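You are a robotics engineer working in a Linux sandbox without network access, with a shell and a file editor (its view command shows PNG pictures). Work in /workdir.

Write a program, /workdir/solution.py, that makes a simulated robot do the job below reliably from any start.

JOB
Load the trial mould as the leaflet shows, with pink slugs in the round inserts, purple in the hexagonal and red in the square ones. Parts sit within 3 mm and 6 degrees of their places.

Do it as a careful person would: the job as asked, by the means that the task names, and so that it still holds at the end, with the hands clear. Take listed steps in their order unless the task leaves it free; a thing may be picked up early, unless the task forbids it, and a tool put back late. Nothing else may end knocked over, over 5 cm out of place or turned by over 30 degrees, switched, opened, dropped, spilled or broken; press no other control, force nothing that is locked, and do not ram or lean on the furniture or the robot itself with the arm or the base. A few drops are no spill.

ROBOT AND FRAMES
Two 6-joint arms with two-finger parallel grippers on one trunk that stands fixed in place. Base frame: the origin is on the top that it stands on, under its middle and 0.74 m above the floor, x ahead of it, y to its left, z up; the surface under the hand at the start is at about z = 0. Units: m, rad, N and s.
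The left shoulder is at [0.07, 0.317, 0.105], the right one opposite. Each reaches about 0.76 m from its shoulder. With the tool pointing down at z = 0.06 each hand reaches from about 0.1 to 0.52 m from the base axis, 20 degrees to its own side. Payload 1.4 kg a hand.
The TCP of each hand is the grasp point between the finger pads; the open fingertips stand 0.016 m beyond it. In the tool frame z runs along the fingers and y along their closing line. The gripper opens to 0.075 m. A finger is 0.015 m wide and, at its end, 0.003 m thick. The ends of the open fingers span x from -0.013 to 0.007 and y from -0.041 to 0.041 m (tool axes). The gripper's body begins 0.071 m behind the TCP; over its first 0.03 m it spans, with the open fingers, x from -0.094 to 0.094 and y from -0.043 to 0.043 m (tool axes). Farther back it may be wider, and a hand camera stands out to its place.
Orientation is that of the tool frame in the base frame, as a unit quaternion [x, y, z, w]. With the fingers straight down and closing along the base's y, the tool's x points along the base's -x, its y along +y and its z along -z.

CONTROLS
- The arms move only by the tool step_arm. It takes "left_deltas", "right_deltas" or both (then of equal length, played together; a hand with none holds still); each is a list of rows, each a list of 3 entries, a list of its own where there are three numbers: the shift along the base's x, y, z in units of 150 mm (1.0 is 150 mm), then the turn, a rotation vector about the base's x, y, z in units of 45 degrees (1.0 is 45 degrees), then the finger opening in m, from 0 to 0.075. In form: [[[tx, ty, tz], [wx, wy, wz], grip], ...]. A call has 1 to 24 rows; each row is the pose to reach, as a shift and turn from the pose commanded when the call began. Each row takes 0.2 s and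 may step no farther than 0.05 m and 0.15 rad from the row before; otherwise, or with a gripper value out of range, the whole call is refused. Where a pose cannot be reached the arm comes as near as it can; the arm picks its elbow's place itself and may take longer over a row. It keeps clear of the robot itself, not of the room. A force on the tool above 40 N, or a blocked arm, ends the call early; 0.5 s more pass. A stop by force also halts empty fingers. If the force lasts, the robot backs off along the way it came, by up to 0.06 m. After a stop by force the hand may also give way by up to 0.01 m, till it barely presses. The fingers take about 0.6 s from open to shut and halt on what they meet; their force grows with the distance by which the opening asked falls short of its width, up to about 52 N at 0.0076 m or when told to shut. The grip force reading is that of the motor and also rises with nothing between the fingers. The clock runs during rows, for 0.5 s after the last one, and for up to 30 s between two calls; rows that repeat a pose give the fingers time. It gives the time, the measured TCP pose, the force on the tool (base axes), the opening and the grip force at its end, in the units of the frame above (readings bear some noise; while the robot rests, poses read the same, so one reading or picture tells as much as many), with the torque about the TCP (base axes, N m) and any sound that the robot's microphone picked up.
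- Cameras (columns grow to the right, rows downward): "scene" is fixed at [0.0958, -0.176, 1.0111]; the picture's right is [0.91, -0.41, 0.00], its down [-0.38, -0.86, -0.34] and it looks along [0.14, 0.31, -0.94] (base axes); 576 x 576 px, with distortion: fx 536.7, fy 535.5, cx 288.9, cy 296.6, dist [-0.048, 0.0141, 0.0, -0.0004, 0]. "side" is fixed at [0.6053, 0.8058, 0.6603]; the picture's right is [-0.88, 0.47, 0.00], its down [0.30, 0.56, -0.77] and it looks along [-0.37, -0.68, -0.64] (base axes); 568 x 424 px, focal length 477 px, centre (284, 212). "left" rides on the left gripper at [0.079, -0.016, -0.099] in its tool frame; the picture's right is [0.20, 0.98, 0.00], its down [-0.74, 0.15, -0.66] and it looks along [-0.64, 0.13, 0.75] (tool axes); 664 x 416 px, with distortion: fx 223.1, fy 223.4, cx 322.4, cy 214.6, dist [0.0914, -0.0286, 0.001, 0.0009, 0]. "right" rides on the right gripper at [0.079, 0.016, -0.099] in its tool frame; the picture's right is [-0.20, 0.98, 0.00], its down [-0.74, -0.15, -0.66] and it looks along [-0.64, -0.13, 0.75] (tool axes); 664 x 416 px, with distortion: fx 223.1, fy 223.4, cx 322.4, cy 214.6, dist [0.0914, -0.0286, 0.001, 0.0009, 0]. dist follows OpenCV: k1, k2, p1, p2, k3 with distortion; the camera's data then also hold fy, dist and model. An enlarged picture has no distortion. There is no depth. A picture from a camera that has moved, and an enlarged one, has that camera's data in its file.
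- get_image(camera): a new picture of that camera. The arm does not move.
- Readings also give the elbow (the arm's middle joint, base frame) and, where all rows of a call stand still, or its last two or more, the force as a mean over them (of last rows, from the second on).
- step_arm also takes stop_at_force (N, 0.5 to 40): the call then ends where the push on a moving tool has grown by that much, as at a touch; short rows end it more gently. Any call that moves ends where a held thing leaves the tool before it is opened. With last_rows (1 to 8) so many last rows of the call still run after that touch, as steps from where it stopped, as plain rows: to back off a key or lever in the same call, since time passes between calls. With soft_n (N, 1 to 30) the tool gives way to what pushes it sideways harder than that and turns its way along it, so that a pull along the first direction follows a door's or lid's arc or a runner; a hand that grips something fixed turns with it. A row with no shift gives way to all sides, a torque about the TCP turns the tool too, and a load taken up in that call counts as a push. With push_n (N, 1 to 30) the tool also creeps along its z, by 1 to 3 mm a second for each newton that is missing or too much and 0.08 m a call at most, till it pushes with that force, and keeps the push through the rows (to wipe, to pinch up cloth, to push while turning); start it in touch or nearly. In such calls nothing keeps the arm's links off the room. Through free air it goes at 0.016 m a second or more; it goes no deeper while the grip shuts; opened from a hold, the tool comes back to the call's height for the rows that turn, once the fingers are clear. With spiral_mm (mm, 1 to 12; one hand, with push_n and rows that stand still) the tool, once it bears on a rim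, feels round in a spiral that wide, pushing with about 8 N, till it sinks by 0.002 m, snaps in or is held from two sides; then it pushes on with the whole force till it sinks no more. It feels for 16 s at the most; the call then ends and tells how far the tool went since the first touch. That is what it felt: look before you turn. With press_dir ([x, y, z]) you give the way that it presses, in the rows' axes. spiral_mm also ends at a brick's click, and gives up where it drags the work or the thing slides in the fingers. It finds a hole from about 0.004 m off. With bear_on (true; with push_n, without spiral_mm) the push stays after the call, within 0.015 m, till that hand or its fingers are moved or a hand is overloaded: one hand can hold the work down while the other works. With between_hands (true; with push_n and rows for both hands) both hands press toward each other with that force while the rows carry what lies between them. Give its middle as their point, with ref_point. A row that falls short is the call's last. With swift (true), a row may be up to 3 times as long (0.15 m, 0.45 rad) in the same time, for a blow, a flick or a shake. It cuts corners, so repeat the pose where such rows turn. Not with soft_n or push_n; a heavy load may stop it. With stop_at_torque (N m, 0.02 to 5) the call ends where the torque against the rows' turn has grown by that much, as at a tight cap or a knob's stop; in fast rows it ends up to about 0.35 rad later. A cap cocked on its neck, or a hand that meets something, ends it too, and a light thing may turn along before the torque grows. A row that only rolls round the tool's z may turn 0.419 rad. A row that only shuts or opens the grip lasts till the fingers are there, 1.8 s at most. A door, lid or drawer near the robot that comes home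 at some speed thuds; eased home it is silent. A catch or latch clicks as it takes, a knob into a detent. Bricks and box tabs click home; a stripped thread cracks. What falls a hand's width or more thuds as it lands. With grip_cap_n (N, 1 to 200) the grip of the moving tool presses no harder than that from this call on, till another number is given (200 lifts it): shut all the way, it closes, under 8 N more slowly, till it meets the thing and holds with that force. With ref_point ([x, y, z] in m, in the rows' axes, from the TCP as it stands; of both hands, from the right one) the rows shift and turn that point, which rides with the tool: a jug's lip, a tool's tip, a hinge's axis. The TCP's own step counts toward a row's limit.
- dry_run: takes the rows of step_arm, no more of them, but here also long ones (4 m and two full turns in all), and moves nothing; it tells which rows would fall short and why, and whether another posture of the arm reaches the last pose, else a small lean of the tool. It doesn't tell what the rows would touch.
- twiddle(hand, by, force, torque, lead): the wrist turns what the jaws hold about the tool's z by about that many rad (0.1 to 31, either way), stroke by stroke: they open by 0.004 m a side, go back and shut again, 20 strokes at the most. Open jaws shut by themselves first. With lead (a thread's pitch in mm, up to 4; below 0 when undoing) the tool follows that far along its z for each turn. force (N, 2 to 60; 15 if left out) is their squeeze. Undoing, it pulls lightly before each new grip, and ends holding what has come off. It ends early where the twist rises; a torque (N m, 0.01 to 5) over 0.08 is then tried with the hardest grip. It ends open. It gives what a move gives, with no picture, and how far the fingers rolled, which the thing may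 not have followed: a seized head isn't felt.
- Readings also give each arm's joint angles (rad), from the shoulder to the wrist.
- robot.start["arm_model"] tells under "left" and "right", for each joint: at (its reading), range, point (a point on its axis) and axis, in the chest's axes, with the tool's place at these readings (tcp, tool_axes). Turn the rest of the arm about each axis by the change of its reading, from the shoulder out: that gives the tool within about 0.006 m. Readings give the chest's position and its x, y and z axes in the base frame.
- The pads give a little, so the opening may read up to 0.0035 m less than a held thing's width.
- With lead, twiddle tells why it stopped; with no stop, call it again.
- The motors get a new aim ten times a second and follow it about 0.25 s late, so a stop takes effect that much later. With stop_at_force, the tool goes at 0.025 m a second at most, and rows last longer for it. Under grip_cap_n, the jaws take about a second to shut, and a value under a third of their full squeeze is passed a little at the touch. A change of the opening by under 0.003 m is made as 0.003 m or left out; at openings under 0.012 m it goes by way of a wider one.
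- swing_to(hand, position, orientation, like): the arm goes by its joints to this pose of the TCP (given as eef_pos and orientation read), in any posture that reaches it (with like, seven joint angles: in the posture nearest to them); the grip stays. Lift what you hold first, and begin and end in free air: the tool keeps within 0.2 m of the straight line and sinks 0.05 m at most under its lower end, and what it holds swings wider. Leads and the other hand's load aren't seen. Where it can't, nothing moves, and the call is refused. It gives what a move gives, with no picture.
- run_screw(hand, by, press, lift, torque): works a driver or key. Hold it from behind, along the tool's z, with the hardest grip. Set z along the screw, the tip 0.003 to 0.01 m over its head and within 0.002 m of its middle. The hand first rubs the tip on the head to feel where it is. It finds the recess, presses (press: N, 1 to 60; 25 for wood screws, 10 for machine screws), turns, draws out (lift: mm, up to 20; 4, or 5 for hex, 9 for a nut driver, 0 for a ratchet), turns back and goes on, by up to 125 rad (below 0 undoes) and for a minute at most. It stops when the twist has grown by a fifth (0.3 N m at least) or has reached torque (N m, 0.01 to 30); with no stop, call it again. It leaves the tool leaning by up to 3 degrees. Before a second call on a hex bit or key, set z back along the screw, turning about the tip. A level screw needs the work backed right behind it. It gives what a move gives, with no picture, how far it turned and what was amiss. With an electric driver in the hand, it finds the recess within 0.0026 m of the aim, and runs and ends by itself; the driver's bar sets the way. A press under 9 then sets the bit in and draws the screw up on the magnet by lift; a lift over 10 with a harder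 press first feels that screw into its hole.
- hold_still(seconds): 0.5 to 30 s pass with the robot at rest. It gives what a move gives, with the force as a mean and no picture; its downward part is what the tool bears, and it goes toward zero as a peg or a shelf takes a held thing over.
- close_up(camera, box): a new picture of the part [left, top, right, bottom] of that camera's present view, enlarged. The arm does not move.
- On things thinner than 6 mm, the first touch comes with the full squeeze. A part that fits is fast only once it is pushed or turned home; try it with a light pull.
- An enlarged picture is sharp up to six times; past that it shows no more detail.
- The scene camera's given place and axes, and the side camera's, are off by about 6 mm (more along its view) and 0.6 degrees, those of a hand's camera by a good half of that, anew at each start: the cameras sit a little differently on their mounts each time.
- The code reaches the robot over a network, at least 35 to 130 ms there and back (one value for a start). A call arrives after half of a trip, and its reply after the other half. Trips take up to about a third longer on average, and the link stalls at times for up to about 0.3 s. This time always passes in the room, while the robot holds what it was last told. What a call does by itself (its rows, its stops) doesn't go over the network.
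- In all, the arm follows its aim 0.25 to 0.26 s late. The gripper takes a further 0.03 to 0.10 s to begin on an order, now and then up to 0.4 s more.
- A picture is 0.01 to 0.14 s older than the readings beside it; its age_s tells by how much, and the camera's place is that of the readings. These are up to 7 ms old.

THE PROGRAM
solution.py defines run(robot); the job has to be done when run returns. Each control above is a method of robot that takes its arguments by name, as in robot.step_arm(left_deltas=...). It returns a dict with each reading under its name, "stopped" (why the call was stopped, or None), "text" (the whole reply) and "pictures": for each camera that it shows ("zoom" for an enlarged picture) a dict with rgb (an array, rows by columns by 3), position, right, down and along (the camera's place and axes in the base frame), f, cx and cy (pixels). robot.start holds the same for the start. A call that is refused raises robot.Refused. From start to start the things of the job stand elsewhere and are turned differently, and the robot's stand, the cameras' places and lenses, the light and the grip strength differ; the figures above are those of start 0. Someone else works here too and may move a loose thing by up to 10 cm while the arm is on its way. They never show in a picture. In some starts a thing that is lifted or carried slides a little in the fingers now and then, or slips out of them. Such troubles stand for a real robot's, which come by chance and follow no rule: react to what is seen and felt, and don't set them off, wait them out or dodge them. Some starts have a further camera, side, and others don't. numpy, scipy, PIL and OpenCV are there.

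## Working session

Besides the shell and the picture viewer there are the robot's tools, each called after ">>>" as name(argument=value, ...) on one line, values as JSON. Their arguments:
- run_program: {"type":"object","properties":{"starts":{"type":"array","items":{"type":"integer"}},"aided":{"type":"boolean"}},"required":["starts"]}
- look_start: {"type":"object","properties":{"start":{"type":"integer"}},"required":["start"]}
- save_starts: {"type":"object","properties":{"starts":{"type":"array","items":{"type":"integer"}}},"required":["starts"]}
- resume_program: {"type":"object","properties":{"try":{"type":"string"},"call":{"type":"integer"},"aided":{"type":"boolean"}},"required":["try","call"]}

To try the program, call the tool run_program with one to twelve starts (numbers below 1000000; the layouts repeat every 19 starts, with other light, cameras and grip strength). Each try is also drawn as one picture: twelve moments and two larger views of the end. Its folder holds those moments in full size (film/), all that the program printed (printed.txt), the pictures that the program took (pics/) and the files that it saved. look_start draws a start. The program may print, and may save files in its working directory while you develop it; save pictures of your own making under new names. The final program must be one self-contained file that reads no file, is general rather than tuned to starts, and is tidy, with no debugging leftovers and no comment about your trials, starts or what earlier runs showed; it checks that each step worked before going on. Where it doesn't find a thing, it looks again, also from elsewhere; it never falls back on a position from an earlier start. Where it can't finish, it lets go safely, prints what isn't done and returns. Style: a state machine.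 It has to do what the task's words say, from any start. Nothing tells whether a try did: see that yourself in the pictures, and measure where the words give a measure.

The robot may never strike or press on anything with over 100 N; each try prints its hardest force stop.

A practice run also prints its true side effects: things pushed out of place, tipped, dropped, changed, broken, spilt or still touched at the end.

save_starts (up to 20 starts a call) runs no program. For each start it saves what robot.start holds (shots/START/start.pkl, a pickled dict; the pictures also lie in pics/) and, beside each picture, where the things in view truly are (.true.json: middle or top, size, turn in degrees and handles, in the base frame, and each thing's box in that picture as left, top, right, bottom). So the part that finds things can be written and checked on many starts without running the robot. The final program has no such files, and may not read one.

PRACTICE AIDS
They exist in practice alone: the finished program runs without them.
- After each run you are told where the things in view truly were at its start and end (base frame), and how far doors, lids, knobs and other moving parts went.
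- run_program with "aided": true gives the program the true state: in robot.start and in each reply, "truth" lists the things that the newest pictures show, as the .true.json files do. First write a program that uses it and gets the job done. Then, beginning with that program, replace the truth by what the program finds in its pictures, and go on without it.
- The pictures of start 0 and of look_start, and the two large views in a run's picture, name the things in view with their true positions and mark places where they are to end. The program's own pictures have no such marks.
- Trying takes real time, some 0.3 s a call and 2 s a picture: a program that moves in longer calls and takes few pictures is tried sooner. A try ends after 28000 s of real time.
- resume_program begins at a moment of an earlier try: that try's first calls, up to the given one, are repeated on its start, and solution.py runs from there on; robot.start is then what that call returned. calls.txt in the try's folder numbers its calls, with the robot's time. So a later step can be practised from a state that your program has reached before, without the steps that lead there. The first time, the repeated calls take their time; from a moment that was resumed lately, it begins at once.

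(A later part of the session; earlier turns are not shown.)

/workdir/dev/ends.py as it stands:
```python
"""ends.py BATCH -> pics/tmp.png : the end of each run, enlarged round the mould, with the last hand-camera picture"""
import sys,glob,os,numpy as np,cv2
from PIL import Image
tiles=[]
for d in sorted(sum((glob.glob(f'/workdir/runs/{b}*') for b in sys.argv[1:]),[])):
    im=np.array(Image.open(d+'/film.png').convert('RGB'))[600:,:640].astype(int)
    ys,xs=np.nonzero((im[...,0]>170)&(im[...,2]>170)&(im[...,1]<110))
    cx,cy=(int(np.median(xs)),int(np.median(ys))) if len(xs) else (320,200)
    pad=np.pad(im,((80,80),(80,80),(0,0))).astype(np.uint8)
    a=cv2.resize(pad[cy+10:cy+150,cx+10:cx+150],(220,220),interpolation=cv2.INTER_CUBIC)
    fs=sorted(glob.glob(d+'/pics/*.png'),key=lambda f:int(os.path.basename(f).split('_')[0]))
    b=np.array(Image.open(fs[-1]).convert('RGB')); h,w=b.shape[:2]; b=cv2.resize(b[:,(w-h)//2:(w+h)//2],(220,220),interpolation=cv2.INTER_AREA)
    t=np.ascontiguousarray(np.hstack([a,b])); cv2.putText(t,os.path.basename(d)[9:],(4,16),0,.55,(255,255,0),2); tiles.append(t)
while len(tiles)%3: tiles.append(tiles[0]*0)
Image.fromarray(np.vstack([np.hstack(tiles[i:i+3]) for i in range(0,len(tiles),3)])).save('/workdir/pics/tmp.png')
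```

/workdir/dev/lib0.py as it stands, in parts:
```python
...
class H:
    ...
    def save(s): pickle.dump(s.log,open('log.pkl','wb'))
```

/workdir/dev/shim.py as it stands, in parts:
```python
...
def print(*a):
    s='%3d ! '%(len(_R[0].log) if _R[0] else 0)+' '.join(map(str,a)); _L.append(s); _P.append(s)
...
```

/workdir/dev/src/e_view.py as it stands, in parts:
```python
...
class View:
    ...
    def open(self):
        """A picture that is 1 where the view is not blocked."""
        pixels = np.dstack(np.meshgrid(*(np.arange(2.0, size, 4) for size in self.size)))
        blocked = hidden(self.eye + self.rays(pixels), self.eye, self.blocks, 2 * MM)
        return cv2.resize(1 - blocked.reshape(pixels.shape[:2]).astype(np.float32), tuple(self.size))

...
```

>>> run_program(starts=[500,501,502,503,504,505,506,507,508,509,510,511])

```text
start 500: the program ran to its end; ended at 753 s after 662 calls; force stops 0; side effects: none; picture: runs/029_start500/film.png
truly, at the start (base frame, m): mould base middle [0.23, -0.365, 0.014], turned -91.0 degrees; round insert middle [0.197, -0.141, 0.014], turned -100.0 degrees; silicone slug middle [0.167, -0.644, 0.015], turned -115.0 degrees; hexagonal insert middle [0.067, -0.105, 0.014], turned -103.0 degrees; round insert middle [0.263, -0.056, 0.014], turned -104.0 degrees; silicone slug middle [0.235, -0.616, 0.015], turned -115.0 degrees; silicone slug middle [0.212, -0.546, 0.015], turned -115.0 degrees; square insert middle [0.305, -0.129, 0.014], turned -52.0 degrees; silicone slug middle [0.212, -0.665, 0.015], turned -115.0 degrees; square insert middle [0.123, -0.098, 0.014], turned -124.0 degrees; silicone slug middle [0.189, -0.595, 0.015], turned -115.0 degrees; guide pin middle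 [0.442, -0.009, 0.041], turned -101.0 degrees; hexagonal insert middle [0.401, -0.32, 0.014], turned -61.0 degrees; guide pin middle [0.433, -0.056, 0.041], turned -101.0 degrees; guide pin middle [0.424, -0.103, 0.041], turned -101.0 degrees; guide pin middle [0.415, -0.15, 0.041], turned -101.0 degrees
truly, at the end (base frame, m): mould base middle [0.23, -0.365, 0.014], turned -91.0 degrees; round insert middle [0.203, -0.315, 0.028], turned 171.0 degrees; silicone slug middle [0.258, -0.317, 0.041], turned -57.0 degrees; hexagonal insert middle [0.202, -0.365, 0.028], turned 29.0 degrees; round insert middle [0.259, -0.316, 0.028], turned -163.0 degrees; silicone slug middle [0.258, -0.365, 0.041], turned -70.0 degrees; silicone slug middle [0.202, -0.366, 0.041], turned -118.0 degrees; square insert middle [0.257, -0.416, 0.028], turned -91.0 degrees; silicone slug middle [0.257, -0.416, 0.041], turned -83.0 degrees; square insert middle [0.201, -0.415, 0.028], turned 179.0 degrees; silicone slug middle [0.201, -0.415, 0.041], turned -102.0 degrees; guide pin middle [0.281, -0.28, 0.041], turned -109.0 degrees; hexagonal insert middle [0.257, -0.366, 0.028], turned -31.0 degrees; guide pin middle [0.278, -0.452, 0.041], turned -163.0 degrees; guide pin middle [0.178, -0.45, 0.041], turned 152.0 degrees; guide pin middle [0.181, -0.278, 0.041], turned -77.0 degrees

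start 501: the program ran to its end; ended at 801 s after 717 calls; force stops 0; side effects: none; picture: runs/029_start501/film.png
truly, at the start (base frame, m): mould base middle [0.281, -0.307, 0.014], turned -83.0 degrees; round insert middle [0.163, -0.257, 0.014], turned -80.0 degrees; silicone slug middle [0.191, -0.585, 0.015], turned -107.0 degrees; hexagonal insert middle [0.13, -0.049, 0.014], turned -47.0 degrees; round insert middle [0.453, 0.01, 0.014], turned -104.0 degrees; silicone slug middle [0.254, -0.548, 0.015], turned -107.0 degrees; silicone slug middle [0.222, -0.482, 0.015], turned -107.0 degrees; square insert middle [0.365, -0.069, 0.014], turned -50.0 degrees; silicone slug middle [0.239, -0.599, 0.015], turned -107.0 degrees; square insert middle [0.195, -0.075, 0.014], turned -117.0 degrees; silicone slug middle [0.206, -0.533, 0.015], turned -107.0 degrees; guide pin middle [0.467, -0.096, 0.041], turned -93.0 degrees; hexagonal insert middle [0.269, -0.12, 0.014], turned -119.0 degrees; guide pin middle [0.464, -0.144, 0.041], turned -93.0 degrees; guide pin middle [0.462, -0.192, 0.041], turned -93.0 degrees; guide pin middle [0.459, -0.24, 0.041], turned -93.0 degrees
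truly, at the end (base frame, m): mould base middle [0.281, -0.307, 0.014], turned -83.0 degrees; round insert middle [0.247, -0.26, 0.028], turned -13.0 degrees; silicone slug middle [0.302, -0.255, 0.041], turned -40.0 degrees; round insert middle [0.303, -0.254, 0.028], turned -128.0 degrees; silicone slug middle [0.308, -0.305, 0.041], turned -59.0 degrees; silicone slug middle [0.253, -0.31, 0.041], turned -71.0 degrees; square insert middle [0.315, -0.353, 0.028], turned -83.0 degrees; silicone slug middle [0.314, -0.353, 0.041], turned -55.0 degrees; square insert middle [0.259, -0.36, 0.028], turned -173.0 degrees; silicone slug middle [0.258, -0.36, 0.041], turned -54.0 degrees; guide pin middle [0.32, -0.216, 0.041], turned -114.0 degrees; hexagonal insert middle [0.308, -0.304, 0.028], turned -143.0 degrees; guide pin middle [0.34, -0.386, 0.041], turned -77.0 degrees; guide pin middle [0.241, -0.398, 0.041], turned -85.0 degrees; guide pin middle [0.221, -0.227, 0.041], turned -103.0 degrees; silicone slug middle [0.248, -0.261, 0.041], turned -39.0 degrees
PICK: the round insert is not where it was

start 502: the program ran to its end; ended at 809 s after 726 calls; force stops 0; side effects: none; picture: runs/029_start502/film.png
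truly, at the start (base frame, m): mould base middle [0.238, 0.362, 0.014], turned -93.0 degrees; round insert middle [0.259, 0.567, 0.014], turned -78.0 degrees; silicone slug middle [0.12, 0.041, 0.015], turned -83.0 degrees; hexagonal insert middle [0.075, 0.637, 0.014], turned -42.0 degrees; round insert middle [0.289, 0.689, 0.014], turned -79.0 degrees; silicone slug middle [0.163, 0.1, 0.015], turned -83.0 degrees; silicone slug middle [0.107, 0.148, 0.015], turned -83.0 degrees; square insert middle [0.148, 0.499, 0.014], turned -87.0 degrees; silicone slug middle [0.17, 0.047, 0.015], turned -83.0 degrees; square insert middle [0.072, 0.495, 0.014], turned -122.0 degrees; silicone slug middle [0.113, 0.094, 0.015], turned -83.0 degrees; guide pin middle [0.448, 0.631, 0.041], turned -101.0 degrees; hexagonal insert middle [0.295, 0.512, 0.014], turned -102.0 degrees; guide pin middle [0.439, 0.584, 0.041], turned -101.0 degrees; guide pin middle [0.43, 0.537, 0.041], turned -101.0 degrees; guide pin middle [0.421, 0.49, 0.041], turned -101.0 degrees
truly, at the end (base frame, m): mould base middle [0.238, 0.362, 0.014], turned -93.0 degrees; round insert middle [0.212, 0.413, 0.028], turned -81.0 degrees; silicone slug middle [0.268, 0.41, 0.041], turned -9.0 degrees; hexagonal insert middle [0.266, 0.36, 0.028], turned -153.0 degrees; round insert middle [0.268, 0.41, 0.028], turned 84.0 degrees; silicone slug middle [0.265, 0.36, 0.041], turned -13.0 degrees; silicone slug middle [0.209, 0.364, 0.041], turned 79.0 degrees; square insert middle [0.263, 0.31, 0.028], turned 177.0 degrees; silicone slug middle [0.263, 0.31, 0.041], turned -26.0 degrees; silicone slug middle [0.206, 0.313, 0.041], turned 36.0 degrees; guide pin middle [0.283, 0.273, 0.041],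 turned -100.0 degrees; hexagonal insert middle [0.209, 0.363, 0.028], turned -93.0 degrees; guide pin middle [0.293, 0.444, 0.041], turned -118.0 degrees; guide pin middle [0.193, 0.451, 0.041], turned -73.0 degrees; guide pin middle [0.183, 0.279, 0.041], turned -101.0 degrees; silicone slug middle [0.212, 0.413, 0.041], turned -12.0 degrees
PICK: the pink slug is not where it was

start 503: the program ran to its end; ended at 716 s after 653 calls; force stops 0; side effects: none; picture: runs/029_start503/film.png
truly, at the start (base frame, m): mould base middle [0.222, -0.339, 0.014], turned -103.0 degrees; round insert middle [0.195, -0.184, 0.014], turned -113.0 degrees; silicone slug middle [0.166, -0.654, 0.015], turned -77.0 degrees; hexagonal insert middle [0.151, -0.045, 0.014], turned -90.0 degrees; round insert middle [0.334, -0.012, 0.014], turned -64.0 degrees; silicone slug middle [0.202, -0.59, 0.015], turned -77.0 degrees; silicone slug middle [0.141, -0.548, 0.015], turned -77.0 degrees; square insert middle [0.339, -0.212, 0.014], turned -99.0 degrees; silicone slug middle [0.215, -0.642, 0.015], turned -77.0 degrees; square insert middle [0.32, -0.118, 0.014], turned -96.0 degrees; silicone slug middle [0.154, -0.601, 0.015], turned -77.0 degrees; guide pin middle [0.458, -0.095, 0.041], turned -96.0 degrees; hexagonal insert middle [0.28, -0.191, 0.014], turned -87.0 degrees; guide pin middle [0.453, -0.142, 0.041], turned -96.0 degrees; guide pin middle [0.447, -0.19, 0.041], turned -96.0 degrees; guide pin middle [0.442, -0.238, 0.041], turned -96.0 degrees
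truly, at the end (base frame, m): mould base middle [0.222, -0.339, 0.014], turned -103.0 degrees; round insert middle [0.206, -0.284, 0.028], turned -154.0 degrees; silicone slug middle [0.26, -0.296, 0.041], turned 0.0 degrees; hexagonal insert middle [0.249, -0.345, 0.028], turned -163.0 degrees; round insert middle [0.26, -0.296, 0.028], turned -105.0 degrees; silicone slug middle [0.249, -0.345, 0.041], turned -30.0 degrees; silicone slug middle [0.195, -0.333, 0.041], turned -43.0 degrees; square insert middle [0.183, -0.382, 0.028], turned 167.0 degrees; silicone slug middle [0.238, -0.394, 0.041], turned -44.0 degrees; square insert middle [0.238, -0.394, 0.028], turned -103.0 degrees; silicone slug middle [0.183, -0.382, 0.041], turned -58.0 degrees; guide pin middle [0.29, -0.266, 0.041], turned -92.0 degrees; hexagonal insert middle [0.194, -0.333, 0.028], turned -43.0 degrees; guide pin middle [0.252, -0.434, 0.041], turned -119.0 degrees; guide pin middle [0.192, -0.244, 0.041], turned -121.0 degrees; guide pin middle [0.154, -0.412, 0.041], turned 164.0 degrees

start 504: the program ran to its end; ended at 1213 s after 926 calls; force stops 0; side effects: none; picture: runs/029_start504/film.png
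truly, at the start (base frame, m): mould base middle [0.222, -0.349, 0.014], turned -92.0 degrees; round insert middle [0.211, -0.205, 0.014], turned -73.0 degrees; silicone slug middle [0.132, -0.655, 0.015], turned -82.0 degrees; hexagonal insert middle [0.13, -0.049, 0.014], turned -70.0 degrees; round insert middle [0.262, -0.042, 0.014], turned -109.0 degrees; silicone slug middle [0.174, -0.595, 0.015], turned -82.0 degrees; silicone slug middle [0.117, -0.548, 0.015], turned -82.0 degrees; square insert middle [0.253, -0.123, 0.014], turned -79.0 degrees; silicone slug middle [0.181, -0.649, 0.015], turned -82.0 degrees; square insert middle [0.15, -0.212, 0.014], turned -89.0 degrees; silicone slug middle [0.124, -0.602, 0.015], turned -82.0 degrees; guide pin middle [0.432, -0.038, 0.041], turned -112.0 degrees; hexagonal insert middle [0.279, -0.216, 0.014], turned -89.0 degrees; guide pin middle [0.414, -0.082, 0.041], turned -112.0 degrees; guide pin middle [0.396, -0.127, 0.041], turned -112.0 degrees; guide pin middle [0.378, -0.172, 0.041], turned -112.0 degrees
truly, at the end (base frame, m): mould base middle [0.222, -0.349, 0.014], turned -92.0 degrees; round insert middle [0.196, -0.298, 0.028], turned -123.0 degrees; silicone slug middle [0.253, -0.301, 0.041], turned -14.0 degrees; hexagonal insert middle [0.25, -0.35, 0.028], turned -152.0 degrees; round insert middle [0.252, -0.301, 0.028], turned 59.0 degrees; silicone slug middle [0.251, -0.35, 0.041], turned -16.0 degrees; silicone slug middle [0.193, -0.348, 0.041], turned -56.0 degrees; square insert middle [0.248, -0.4, 0.028], turned -92.0 degrees; silicone slug middle [0.249, -0.4, 0.041], turned -2.0 degrees; square insert middle [0.192, -0.398, 0.028], turned 178.0 degrees; silicone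 slug middle [0.192, -0.399, 0.041], turned -57.0 degrees; guide pin middle [0.268, -0.437, 0.041], turned -171.0 degrees; hexagonal insert middle [0.194, -0.348, 0.028], turned -152.0 degrees; guide pin middle [0.275, -0.265, 0.041], turned -144.0 degrees; guide pin middle [0.168, -0.433, 0.041], turned 130.0 degrees; guide pin middle [0.175, -0.261, 0.041], turned -134.0 degrees
CARRY: the round insert has left the fingers

start 505: the program ran to its end; ended at 779 s after 690 calls; force stops 0; side effects: none; picture: runs/029_start505/film.png
truly, at the start (base frame, m): mould base middle [0.215, -0.36, 0.014], turned -84.0 degrees; round insert middle [0.179, -0.152, 0.014], turned -66.0 degrees; silicone slug middle [0.128, -0.666, 0.015], turned -87.0 degrees; hexagonal insert middle [0.115, -0.047, 0.014], turned -107.0 degrees; round insert middle [0.266, -0.017, 0.014], turned -64.0 degrees; silicone slug middle [0.176, -0.609, 0.015], turned -87.0 degrees; silicone slug middle [0.123, -0.558, 0.015], turned -87.0 degrees; square insert middle [0.273, -0.117, 0.014], turned -90.0 degrees; silicone slug middle [0.178, -0.663, 0.015], turned -87.0 degrees; square insert middle [0.124, -0.118, 0.014], turned -73.0 degrees; silicone slug middle [0.126, -0.612, 0.015], turned -87.0 degrees; guide pin middle [0.394, -0.05, 0.041], turned -103.0 degrees; hexagonal insert middle [0.367, -0.315, 0.014], turned -103.0 degrees; guide pin middle [0.383, -0.097, 0.041], turned -103.0 degrees; guide pin middle [0.372, -0.144, 0.041], turned -103.0 degrees; guide pin middle [0.362, -0.191, 0.041], turned -103.0 degrees
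truly, at the end (base frame, m): mould base middle [0.215, -0.36, 0.014], turned -84.0 degrees; round insert middle [0.182, -0.313, 0.028], turned 180.0 degrees; silicone slug middle [0.238, -0.307, 0.041], turned -50.0 degrees; hexagonal insert middle [0.187, -0.363, 0.028], turned 96.0 degrees; round insert middle [0.238, -0.307, 0.028], turned -151.0 degrees; silicone slug middle [0.242, -0.357, 0.041], turned -50.0 degrees; silicone slug middle [0.187, -0.364, 0.041], turned -84.0 degrees; square insert middle [0.249, -0.407, 0.028], turned -84.0 degrees; silicone slug middle [0.249, -0.408, 0.041], turned -33.0 degrees; square insert middle [0.193, -0.413, 0.028], turned 96.0 degrees; silicone slug middle [0.192, -0.413, 0.041], turned -82.0 degrees; guide pin middle [0.274, -0.44, 0.041], turned 172.0 degrees; hexagonal insert middle [0.243, -0.357, 0.028], turned -144.0 degrees; guide pin middle [0.256, -0.269, 0.041], turned -154.0 degrees; guide pin middle [0.175, -0.451, 0.041], turned 138.0 degrees; guide pin middle [0.156, -0.28, 0.041], turned -141.0 degrees
PICK: the guide pin has left the fingers

start 506: the program ran to its end; ended at 829 s after 672 calls; force stops 0; side effects: none; picture: runs/029_start506/film.png
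truly, at the start (base frame, m): mould base middle [0.228, -0.36, 0.014], turned -96.0 degrees; round insert middle [0.164, -0.194, 0.014], turned -72.0 degrees; silicone slug middle [0.175, -0.654, 0.015], turned -96.0 degrees; hexagonal insert middle [0.182, -0.099, 0.014], turned -56.0 degrees; round insert middle [0.272, -0.068, 0.014], turned -77.0 degrees; silicone slug middle [0.231, -0.606, 0.015], turned -96.0 degrees; silicone slug middle [0.187, -0.546, 0.015], turned -96.0 degrees; square insert middle [0.291, -0.125, 0.014], turned -95.0 degrees; silicone slug middle [0.224, -0.659, 0.015], turned -96.0 degrees; square insert middle [0.081, -0.151, 0.014], turned -127.0 degrees; silicone slug middle [0.181, -0.6, 0.015], turned -96.0 degrees; guide pin middle [0.435, -0.017, 0.041], turned -102.0 degrees; hexagonal insert middle [0.356, -0.292, 0.014], turned -63.0 degrees; guide pin middle [0.425, -0.064, 0.041], turned -102.0 degrees; guide pin middle [0.414, -0.111, 0.041], turned -102.0 degrees; guide pin middle [0.404, -0.158, 0.041], turned -102.0 degrees
truly, at the end (base frame, m): mould base middle [0.228, -0.36, 0.014], turned -96.0 degrees; round insert middle [0.205, -0.307, 0.028], turned -105.0 degrees; silicone slug middle [0.261, -0.314, 0.041], turned -30.0 degrees; hexagonal insert middle [0.2, -0.357, 0.028], turned -156.0 degrees; round insert middle [0.261, -0.314, 0.028], turned -134.0 degrees; silicone slug middle [0.255, -0.364, 0.041], turned -63.0 degrees; silicone slug middle [0.199, -0.357, 0.041], turned -89.0 degrees; square insert middle [0.251, -0.413, 0.028], turned -96.0 degrees; silicone slug middle [0.25, -0.413, 0.041], turned -71.0 degrees; square insert middle [0.195, -0.407, 0.028], turned -6.0 degrees; silicone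 slug middle [0.194, -0.406, 0.041], turned -103.0 degrees; guide pin middle [0.268, -0.451, 0.041], turned -172.0 degrees; hexagonal insert middle [0.255, -0.363, 0.028], turned -96.0 degrees; guide pin middle [0.287, -0.28, 0.041], turned -168.0 degrees; guide pin middle [0.169, -0.44, 0.041], turned 78.0 degrees; guide pin middle [0.188, -0.269, 0.041], turned -124.0 degrees

start 507: the program ran to its end; ended at 738 s after 632 calls; force stops 0; side effects: none; picture: runs/029_start507/film.png
truly, at the start (base frame, m): mould base middle [0.289, -0.278, 0.014], turned -91.0 degrees; round insert middle [0.15, -0.236, 0.014], turned -62.0 degrees; silicone slug middle [0.146, -0.563, 0.015], turned -121.0 degrees; hexagonal insert middle [0.182, 0.003, 0.014], turned -57.0 degrees; round insert middle [0.244, -0.084, 0.014], turned -104.0 degrees; silicone slug middle [0.216, -0.542, 0.015], turned -121.0 degrees; silicone slug middle [0.201, -0.47, 0.015], turned -121.0 degrees; square insert middle [0.187, -0.144, 0.014], turned -49.0 degrees; silicone slug middle [0.189, -0.588, 0.015], turned -121.0 degrees; square insert middle [0.172, -0.085, 0.014], turned -127.0 degrees; silicone slug middle [0.173, -0.516, 0.015], turned -121.0 degrees; guide pin middle [0.448, -0.032, 0.041], turned -91.0 degrees; hexagonal insert middle [0.319, -0.118, 0.014], turned -74.0 degrees; guide pin middle [0.447, -0.079, 0.041], turned -91.0 degrees; guide pin middle [0.446, -0.127, 0.041], turned -91.0 degrees; guide pin middle [0.445, -0.175, 0.041], turned -91.0 degrees
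truly, at the end (base frame, m): mould base middle [0.289, -0.278, 0.014], turned -91.0 degrees; round insert middle [0.262, -0.228, 0.028], turned -49.0 degrees; silicone slug middle [0.318, -0.228, 0.041], turned -33.0 degrees; hexagonal insert middle [0.318, -0.278, 0.028], turned -91.0 degrees; round insert middle [0.318, -0.228, 0.028], turned -138.0 degrees; silicone slug middle [0.262, -0.278, 0.041], turned -78.0 degrees; square insert middle [0.261, -0.328, 0.028], turned -91.0 degrees; silicone slug middle [0.261, -0.328, 0.041], turned -82.0 degrees; square insert middle [0.317, -0.328, 0.028], turned 180.0 degrees; silicone slug middle [0.317, -0.328, 0.041], turned -64.0 degrees; guide pin middle [0.34, -0.192, 0.041], turned -45.0 degrees; hexagonal insert middle [0.261, -0.278, 0.028], turned -91.0 degrees; guide pin middle [0.339, -0.364, 0.041], turned -88.0 degrees; guide pin middle [0.24, -0.191, 0.041], turned -111.0 degrees; guide pin middle [0.238, -0.364, 0.041], turned -121.0 degrees; silicone slug middle [0.262, -0.227, 0.041], turned -61.0 degrees
PICK: the hexagonal insert is not where it was

start 508: the program ran to its end; ended at 1036 s after 707 calls; force stops 0; side effects: none; picture: runs/029_start508/film.png
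truly, at the start (base frame, m): mould base middle [0.223, -0.366, 0.014], turned -88.0 degrees; round insert middle [0.211, -0.229, 0.014], turned -114.0 degrees; silicone slug middle [0.231, -0.656, 0.015], turned -67.0 degrees; hexagonal insert middle [0.324, -0.177, 0.014], turned -91.0 degrees; round insert middle [0.339, -0.041, 0.014], turned -79.0 degrees; silicone slug middle [0.256, -0.586, 0.015], turned -67.0 degrees; silicone slug middle [0.189, -0.556, 0.015], turned -67.0 degrees; square insert middle [0.149, -0.164, 0.014], turned -100.0 degrees; silicone slug middle [0.277, -0.636, 0.015], turned -67.0 degrees; square insert middle [0.233, -0.115, 0.014], turned -74.0 degrees; silicone slug middle [0.21, -0.606, 0.015], turned -67.0 degrees; guide pin middle [0.406, -0.019, 0.041], turned -84.0 degrees; hexagonal insert middle [0.217, -0.168, 0.014], turned -96.0 degrees; guide pin middle [0.411, -0.067, 0.041], turned -84.0 degrees; guide pin middle [0.415, -0.114, 0.041], turned -84.0 degrees; guide pin middle [0.42, -0.162, 0.041], turned -84.0 degrees
truly, at the end (base frame, m): mould base middle [0.223, -0.366, 0.014], turned -88.0 degrees; round insert middle [0.194, -0.317, 0.028], turned -143.0 degrees; silicone slug middle [0.25, -0.316, 0.041], turned -38.0 degrees; hexagonal insert middle [0.251, -0.366, 0.028], turned -148.0 degrees; round insert middle [0.25, -0.315, 0.028], turned -137.0 degrees; silicone slug middle [0.251, -0.367, 0.041], turned -38.0 degrees; silicone slug middle [0.195, -0.367, 0.041], turned -52.0 degrees; square insert middle [0.196, -0.417, 0.028], turned -179.0 degrees; silicone slug middle [0.253, -0.416, 0.041], turned -36.0 degrees; square insert middle [0.252, -0.415, 0.028], turned 2.0 degrees; silicone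 slug middle [0.197, -0.417, 0.041], turned -67.0 degrees; guide pin middle [0.271, -0.279, 0.041], turned -100.0 degrees; hexagonal insert middle [0.195, -0.367, 0.028], turned 92.0 degrees; guide pin middle [0.275, -0.451, 0.041], turned -83.0 degrees; guide pin middle [0.176, -0.454, 0.041], turned 22.0 degrees; guide pin middle [0.171, -0.282, 0.041], turned -57.0 degrees
PICK: the square insert is not where it was
ALIGN: the square insert has left the fingers
PICK: the hexagonal insert has left the fingers

start 509: the program ran to its end; ended at 723 s after 631 calls; force stops 0; side effects: none; picture: runs/029_start509/film.png
truly, at the start (base frame, m): mould base middle [0.281, 0.412, 0.014], turned -78.0 degrees; round insert middle [0.154, 0.511, 0.014], turned -89.0 degrees; silicone slug middle [0.156, 0.122, 0.015], turned -88.0 degrees; hexagonal insert middle [0.335, 0.711, 0.014], turned -64.0 degrees; round insert middle [0.308, 0.65, 0.014], turned -116.0 degrees; silicone slug middle [0.205, 0.178, 0.015], turned -88.0 degrees; silicone slug middle [0.153, 0.23, 0.015], turned -88.0 degrees; square insert middle [0.371, 0.655, 0.014], turned -93.0 degrees; silicone slug middle [0.206, 0.124, 0.015], turned -88.0 degrees; square insert middle [0.176, 0.61, 0.014], turned -100.0 degrees; silicone slug middle [0.155, 0.176, 0.015], turned -88.0 degrees; guide pin middle [0.486, 0.709, 0.041], turned -103.0 degrees; hexagonal insert middle [0.313, 0.562, 0.014], turned -91.0 degrees; guide pin middle [0.475, 0.662, 0.041], turned -103.0 degrees; guide pin middle [0.463, 0.615, 0.041], turned -103.0 degrees; guide pin middle [0.452, 0.568, 0.041], turned -103.0 degrees
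truly, at the end (base frame, m): mould base middle [0.281, 0.412, 0.014], turned -78.0 degrees; round insert middle [0.299, 0.467, 0.028], turned -130.0 degrees; silicone slug middle [0.244, 0.454, 0.041], turned 12.0 degrees; hexagonal insert middle [0.309, 0.417, 0.028], turned -138.0 degrees; round insert middle [0.244, 0.455, 0.028], turned -104.0 degrees; silicone slug middle [0.254, 0.407, 0.041], turned -16.0 degrees; silicone slug middle [0.309, 0.417, 0.041], turned -31.0 degrees; square insert middle [0.319, 0.368, 0.028], turned -168.0 degrees; silicone slug middle [0.318, 0.368, 0.041], turned -19.0 degrees; square insert middle [0.264, 0.357, 0.028], turned -168.0 degrees; silicone slug middle [0.264, 0.357, 0.041], turned -62.0 degrees; guide pin middle [0.215, 0.486, 0.041], turned -106.0 degrees; hexagonal insert middle [0.254, 0.406, 0.028], turned -138.0 degrees; guide pin middle [0.348, 0.338, 0.041], turned -126.0 degrees; guide pin middle [0.313, 0.506, 0.041], turned -145.0 degrees; guide pin middle [0.25, 0.318, 0.041], turned -94.0 degrees
PICK: the purple slug is not where it was

start 510: the program ran to its end; ended at 750 s after 613 calls; force stops 0; side effects: none; picture: runs/029_start510/film.png
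truly, at the start (base frame, m): mould base middle [0.288, -0.304, 0.014], turned -87.0 degrees; round insert middle [0.212, -0.137, 0.014], turned -60.0 degrees; silicone slug middle [0.222, -0.631, 0.015], turned -73.0 degrees; hexagonal insert middle [0.349, -0.02, 0.014], turned -112.0 degrees; round insert middle [0.383, -0.099, 0.014], turned -90.0 degrees; silicone slug middle [0.254, -0.564, 0.015], turned -73.0 degrees; silicone slug middle [0.19, -0.527, 0.015], turned -73.0 degrees; square insert middle [0.314, -0.079, 0.014], turned -57.0 degrees; silicone slug middle [0.27, -0.616, 0.015], turned -73.0 degrees; square insert middle [0.146, -0.193, 0.014], turned -75.0 degrees; silicone slug middle [0.206, -0.579, 0.015], turned -73.0 degrees; guide pin middle [0.472, 0.03, 0.041], turned -95.0 degrees; hexagonal insert middle [0.272, -0.148, 0.014], turned -77.0 degrees; guide pin middle [0.467, -0.018, 0.041], turned -95.0 degrees; guide pin middle [0.463, -0.066, 0.041], turned -95.0 degrees; guide pin middle [0.459, -0.114, 0.041], turned -95.0 degrees
truly, at the end (base frame, m): mould base middle [0.288, -0.304, 0.014], turned -87.0 degrees; round insert middle [0.258, -0.256, 0.028], turned -99.0 degrees; silicone slug middle [0.257, -0.256, 0.041], turned 6.0 degrees; hexagonal insert middle [0.316, -0.302, 0.028], turned -147.0 degrees; round insert middle [0.313, -0.253, 0.028], turned -111.0 degrees; silicone slug middle [0.315, -0.303, 0.041], turned -11.0 degrees; silicone slug middle [0.26, -0.306, 0.041], turned -9.0 degrees; square insert middle [0.319, -0.353, 0.028], turned -87.0 degrees; silicone slug middle [0.319, -0.352, 0.041], turned -23.0 degrees; square insert middle [0.262, -0.356, 0.028], turned -87.0 degrees; silicone slug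 middle [0.263, -0.356, 0.041], turned -26.0 degrees; guide pin middle [0.342, -0.387, 0.041], turned -88.0 degrees; hexagonal insert middle [0.26, -0.305, 0.028], turned -87.0 degrees; guide pin middle [0.333, -0.215, 0.041], turned -58.0 degrees; guide pin middle [0.242, -0.393, 0.041], turned -145.0 degrees; guide pin middle [0.233, -0.221, 0.041], turned -121.0 degrees
PICK: the lid is not where it was

start 511: the program ran to its end; ended at 832 s after 762 calls; force stops 0; side effects: none; picture: runs/029_start511/film.png
truly, at the start (base frame, m): mould base middle [0.264, -0.281, 0.014], turned -86.0 degrees; round insert middle [0.142, -0.189, 0.014], turned -107.0 degrees; silicone slug middle [0.2, -0.592, 0.015], turned -65.0 degrees; hexagonal insert middle [0.145, -0.016, 0.014], turned -79.0 degrees; round insert middle [0.231, -0.111, 0.014], turned -58.0 degrees; silicone slug middle [0.223, -0.522, 0.015], turned -65.0 degrees; silicone slug middle [0.155, -0.494, 0.015], turned -65.0 degrees; square insert middle [0.363, -0.064, 0.014], turned -92.0 degrees; silicone slug middle [0.246, -0.571, 0.015], turned -65.0 degrees; square insert middle [0.307, -0.053, 0.014], turned -127.0 degrees; silicone slug middle [0.178, -0.543, 0.015], turned -65.0 degrees; guide pin middle [0.501, -0.032, 0.041], turned -90.0 degrees; hexagonal insert middle [0.292, -0.114, 0.014], turned -62.0 degrees; guide pin middle [0.501, -0.08, 0.041], turned -90.0 degrees; guide pin middle [0.501, -0.128, 0.041], turned -90.0 degrees; guide pin middle [0.501, -0.176, 0.041], turned -90.0 degrees
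truly, at the end (base frame, m): mould base middle [0.264, -0.281, 0.014], turned -86.0 degrees; round insert middle [0.233, -0.233, 0.028], turned -115.0 degrees; silicone slug middle [0.289, -0.229, 0.041], turned 13.0 degrees; hexagonal insert middle [0.236, -0.283, 0.028], turned -86.0 degrees; round insert middle [0.288, -0.228, 0.028], turned -81.0 degrees; silicone slug middle [0.293, -0.279, 0.041], turned -4.0 degrees; silicone slug middle [0.236, -0.282, 0.041], turned -15.0 degrees; square insert middle [0.296, -0.328, 0.028], turned -86.0 degrees; silicone slug middle [0.295, -0.328, 0.041], turned -16.0 degrees; square insert middle [0.24, -0.333, 0.028], turned 94.0 degrees; silicone slug middle [0.241, -0.334, 0.041], turned -32.0 degrees; guide pin middle [0.32, -0.362, 0.041], turned -71.0 degrees; hexagonal insert middle [0.292, -0.279, 0.028], turned -86.0 degrees; guide pin middle [0.308, -0.191, 0.041], turned -57.0 degrees; guide pin middle [0.208, -0.198, 0.041], turned -87.0 degrees; guide pin middle [0.221, -0.37, 0.041], turned -143.0 degrees
PICK: the square insert is not where it was
```

```bash
cd /workdir; python dev/ends.py 029; ls runs/029_start504 | head; head -c 1500 runs/029_start504/calls.txt
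```

```text
calls.txt
film
film.png
pics
printed.txt
solution.py
1 1.6 s hold_still
2 2.3 s step_arm
3 2.4 s dry_run
4 5.0 s step_arm
5 5.1 s get_image
6 6.9 s dry_run
7 8.3 s step_arm
8 8.3 s get_image
9 9.9 s dry_run
10 12.5 s step_arm
11 12.5 s get_image
12 13.8 s dry_run
13 16.4 s step_arm
14 16.4 s get_image
15 17.5 s dry_run
16 21.9 s step_arm
17 22.0 s get_image
18 23.3 s dry_run
19 25.9 s step_arm
20 26.0 s get_image
21 26.7 s dry_run
22 29.3 s step_arm
23 29.4 s get_image
24 30.2 s dry_run
25 34.6 s step_arm
26 34.7 s get_image
27 35.5 s dry_run
28 37.1 s step_arm
29 37.2 s get_image
30 40.9 s close_up
31 41.4 s close_up
32 41.9 s close_up
33 42.4 s close_up
34 42.8 s close_up
35 43.4 s close_up
36 44.0 s close_up
37 44.8 s close_up
38 45.5 s close_up
39 46.0 s close_up
40 46.6 s close_up
41 47.2 s close_up
42 47.8 s close_up
43 48.2 s close_up
44 48.7 s close_up
45 49.3 s close_up
46 49.8 s close_up
47 50.4 s close_up
48 50.9 s close_up
49 51.4 s close_up
50 51.9 s close_up
51 52.5 s close_up
52 53.2 s close_up
53 53.8 s close_up
54 54.5 s close_up
55 55.3 s dry_run
56 57.3 s step_arm
57 57.3 s get_image
58 61.2 s close_up
59 61.9 s close_up
60 62.5 s close_up
61 63.0 s close_up
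62 63.3 s close_up
63 63.9 s close_up
64 64.4 s close_up
65 65.0 s close_up
66 65.6 s close_up
67 66.2 s close_up
68 66.8 s close_up
69 67.4 s close_up
70 68.0 s close_up
71 68.5 s close_up
72 69.1 s close_up
73 69.6 s close_up
74 70.0 s close_up
75 70.6 s close_up
76 71.3 s close_up
77 72.2 s dry_run
78 74.2 s step_arm
79 74.2 s get_image
80 78.1 s close
```

View /workdir/pics/tmp.png

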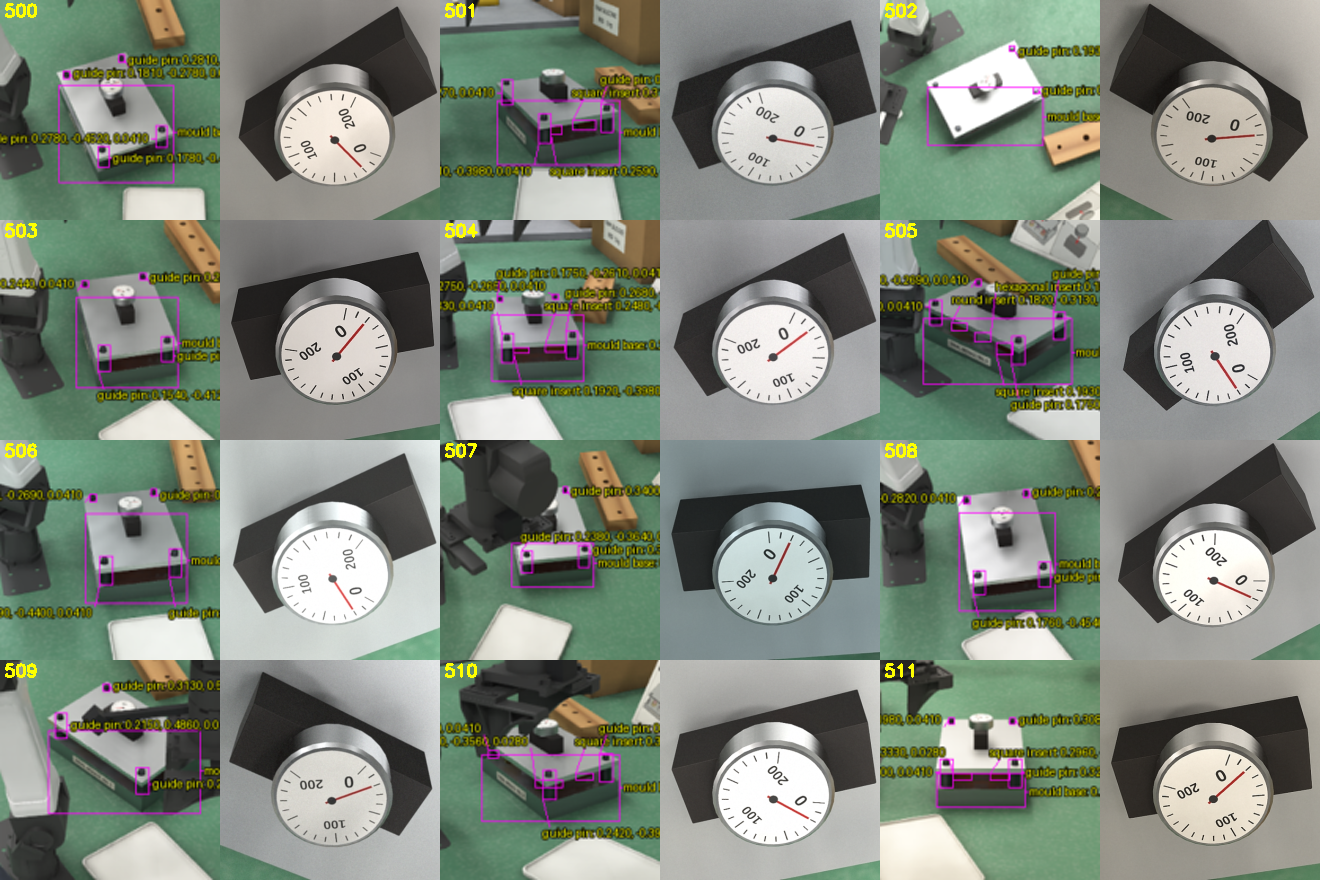

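```bash
cd /workdir; cat > dev/open_mould.py <<'EOF'
"""open_mould.py BATCH -> pics/tmp.png : for each run the last hand-camera picture that shows pink, purple and red slugs close together"""
import sys,glob,os,numpy as np,cv2
from PIL import Image
tiles=[]
for d in sorted(sum((glob.glob(f'/workdir/runs/{b}*') for b in sys.argv[1:]),[])):
    fs=sorted(glob.glob(d+'/pics/*_right.png')+glob.glob(d+'/pics/*_left.png'),key=lambda f:-int(os.path.basename(f).split('_')[0]))
    got=[]
    for f in fs[:60]:
        im=np.array(Image.open(f).convert('RGB')); h,s,v=np.moveaxis(cv2.cvtColor(cv2.GaussianBlur(im.astype(np.float32)/255,(0,0),1),cv2.COLOR_RGB2HSV),-1,0)
        ms=[((h>322)|(h<4))&(s>.18)&(s<.55)&(v>.4),(h>255)&(h<315)&(s>.25)&(v>.12),((h>346)|(h<8))&(s>.58)&(v>.2)]
        ms=[cv2.erode(m.astype(np.uint8),np.ones((3,3),np.uint8))>0 for m in ms]
        got.append((min(m.sum() for m in ms),f,im,ms[1]))
        if sum(g[0]>150 for g in got)>=5: break
    n,f,im,m=max(got,key=lambda g:g[0]); ys,xs=np.nonzero(m); cx,cy=int(xs.mean()),int(ys.mean())
    t=np.ascontiguousarray(np.pad(im,((200,200),(200,200),(0,0)))[cy+70:cy+330,cx+35:cx+365]); cv2.putText(t,os.path.basename(d)[9:]+' '+os.path.basename(f)[:3],(4,16),0,.55,(255,255,0),2); tiles.append(t)
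while len(tiles)%4: tiles.append(tiles[0]*0)
Image.fromarray(np.vstack([np.hstack(tiles[i:i+4]) for i in range(0,len(tiles),4)])).save('/workdir/pics/tmp.png')
EOF
python dev/open_mould.py 029
```

```text
(no output)
```

View /workdir/pics/tmp.png

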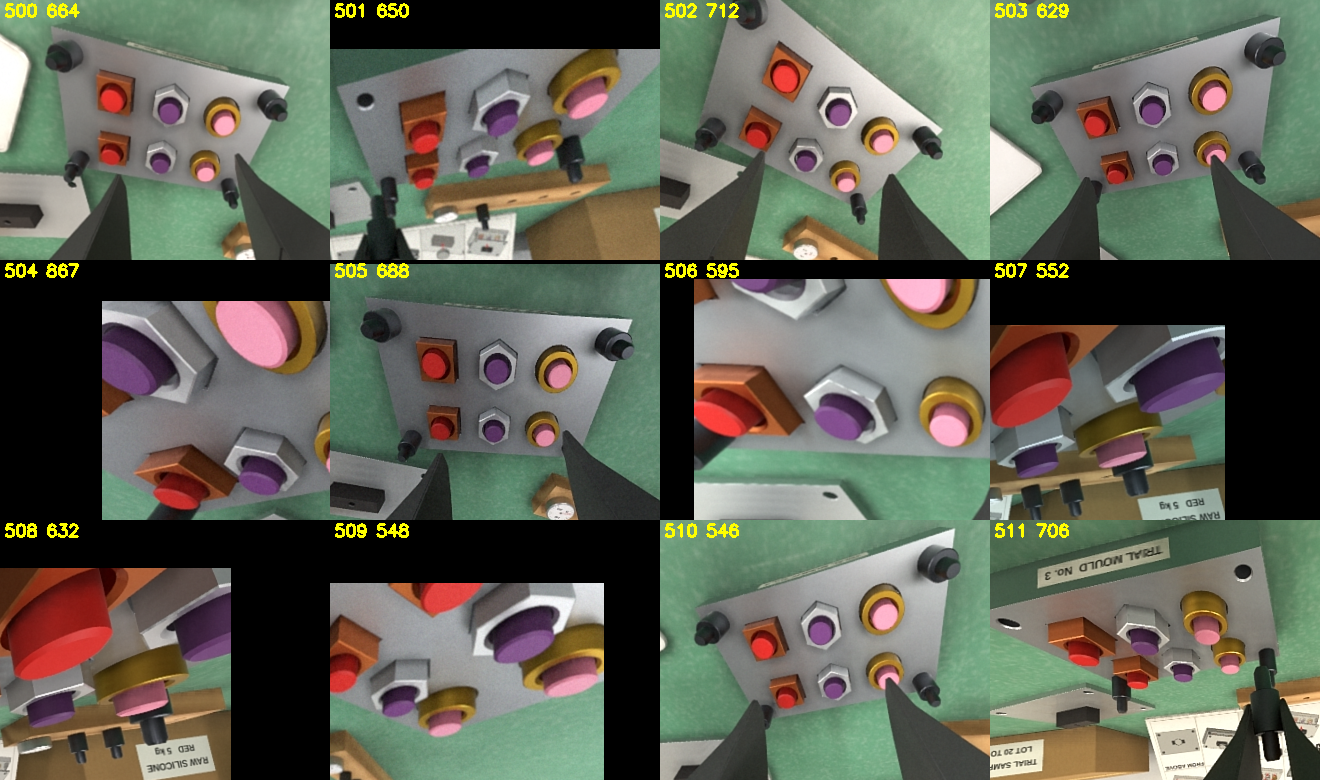

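View /workdir/runs/029_start504/film.png

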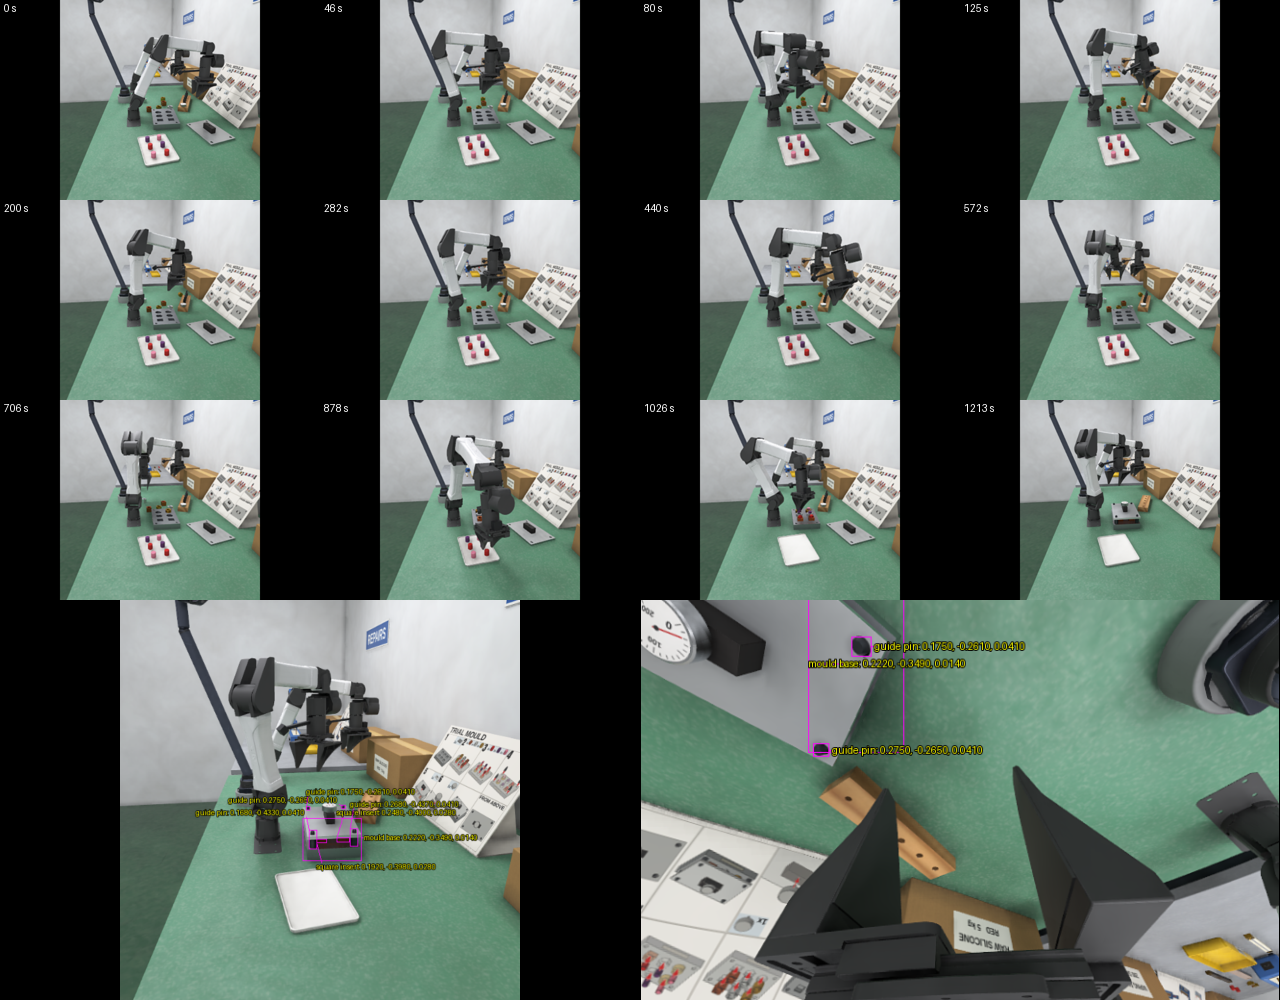

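```bash
cd /workdir; python - <<'EOF'
import re
L=[l.split() for l in open('runs/029_start504/calls.txt')]
out=[];prev=None
for l in L[125:470]:
    c={'step_arm':'m','dry_run':'d','get_image':'I','close_up':'z','hold_still':'h'}.get(l[3],l[3])
    if c=='I': out.append('\n%s@%s I'%(l[0],l[1]))
    else: out.append(c)
print(''.join(out))
EOF
ls runs/029_start504/pics | grep -v json | sed -n '60,260p' | grep right | tr '\n' ' '
```

```text
zzdm
130@114.8 Izzzzzzzzzzzzzzdm
147@127.5 Izzzzzzzzzzzzzzzzzzdm
168@138.1 Izzzzzzzzzzzzzdm
184@148.8 Izddmzmzmmmmmmzdmmmdm
205@176.8 Izzzzzzdm
214@180.7 Izzzzzzdm
223@184.7 Izdm
227@189.9 Izdm
231@197.0 Izdm
235@202.3 Izdm
239@204.7 Izdm
243@209.6 Izdm
247@213.1 Izzdm
252@222.1 Izzdmm
258@236.8 Izdmm
263@247.9 Izdm
267@252.8 Izzzzzzzzzzzzzzzzzzzzzzzzzdm
295@307.6 Izzzzzzzzzzzzzzzzzzzzzzzzzzzdm
325@361.2 Izzzzzzzzzzzzzzzzzzzzdm
348@408.9 Izzzzzzzzzzzzzzzzzzzzdm
371@450.1 Izzzzzzzzzzzzzzzzzzzzdm
394@491.0 Izzzzzzzzzzzzzzzzzzzzzzzdm
420@539.0 Izzzzzzzzzzzzzzzzzzzzdm
443@584.5 Izzzzzzzzzzzzzzzzzzdm
464@623.3 Izddmzm
111_right.png 131_right.png 150_right.png 169_right.png 191_right.png 209_right.png 232_right.png 242_right.png 251_right.png 256_right.png 260_right.png 265_right.png 269_right.png 273_right.png 278_right.png 283_right.png 290_right.png 296_right.png 301_right.png 332_right.png 365_right.png 
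```

```bash
cd /workdir; python - <<'EOF'
import glob,os,numpy as np,cv2
from PIL import Image
d='runs/029_start504/pics/'
fs=sorted(glob.glob(d+'*.png'),key=lambda f:int(os.path.basename(f).split('_')[0]))
sel=[f for f in fs if 228<=int(os.path.basename(f).split('_')[0])<=301]
print([os.path.basename(f) for f in sel])
sel=[f for f in sel if int(os.path.basename(f).split('_')[0])<=231 or int(os.path.basename(f).split('_')[0])>=251][:30]
T=[]
for f in sel:
    im=cv2.resize(np.array(Image.open(f).convert('RGB')),(300,188),interpolation=cv2.INTER_AREA); cv2.putText(im,os.path.basename(f)[:-4],(4,16),0,.5,(255,255,0),2); T.append(im)
while len(T)%5: T.append(T[0]*0)
Image.fromarray(np.vstack([np.hstack(T[i:i+5]) for i in range(0,len(T),5)])).save('pics/tmp.png')
EOF
```

```text
['232_right.png', '233_zoom.png', '234_zoom.png', '235_zoom.png', '236_zoom.png', '237_zoom.png', '239_zoom.png', '242_right.png', '243_zoom.png', '244_zoom.png', '245_zoom.png', '246_zoom.png', '247_zoom.png', '248_zoom.png', '251_right.png', '252_zoom.png', '256_right.png', '257_zoom.png', '260_right.png', '261_zoom.png', '265_right.png', '266_zoom.png', '269_right.png', '270_zoom.png', '273_right.png', '274_zoom.png', '278_right.png', '279_zoom.png', '280_zoom.png', '283_right.png', '284_zoom.png', '285_zoom.png', '290_right.png', '291_zoom.png', '296_right.png', '297_zoom.png', '301_right.png']
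```

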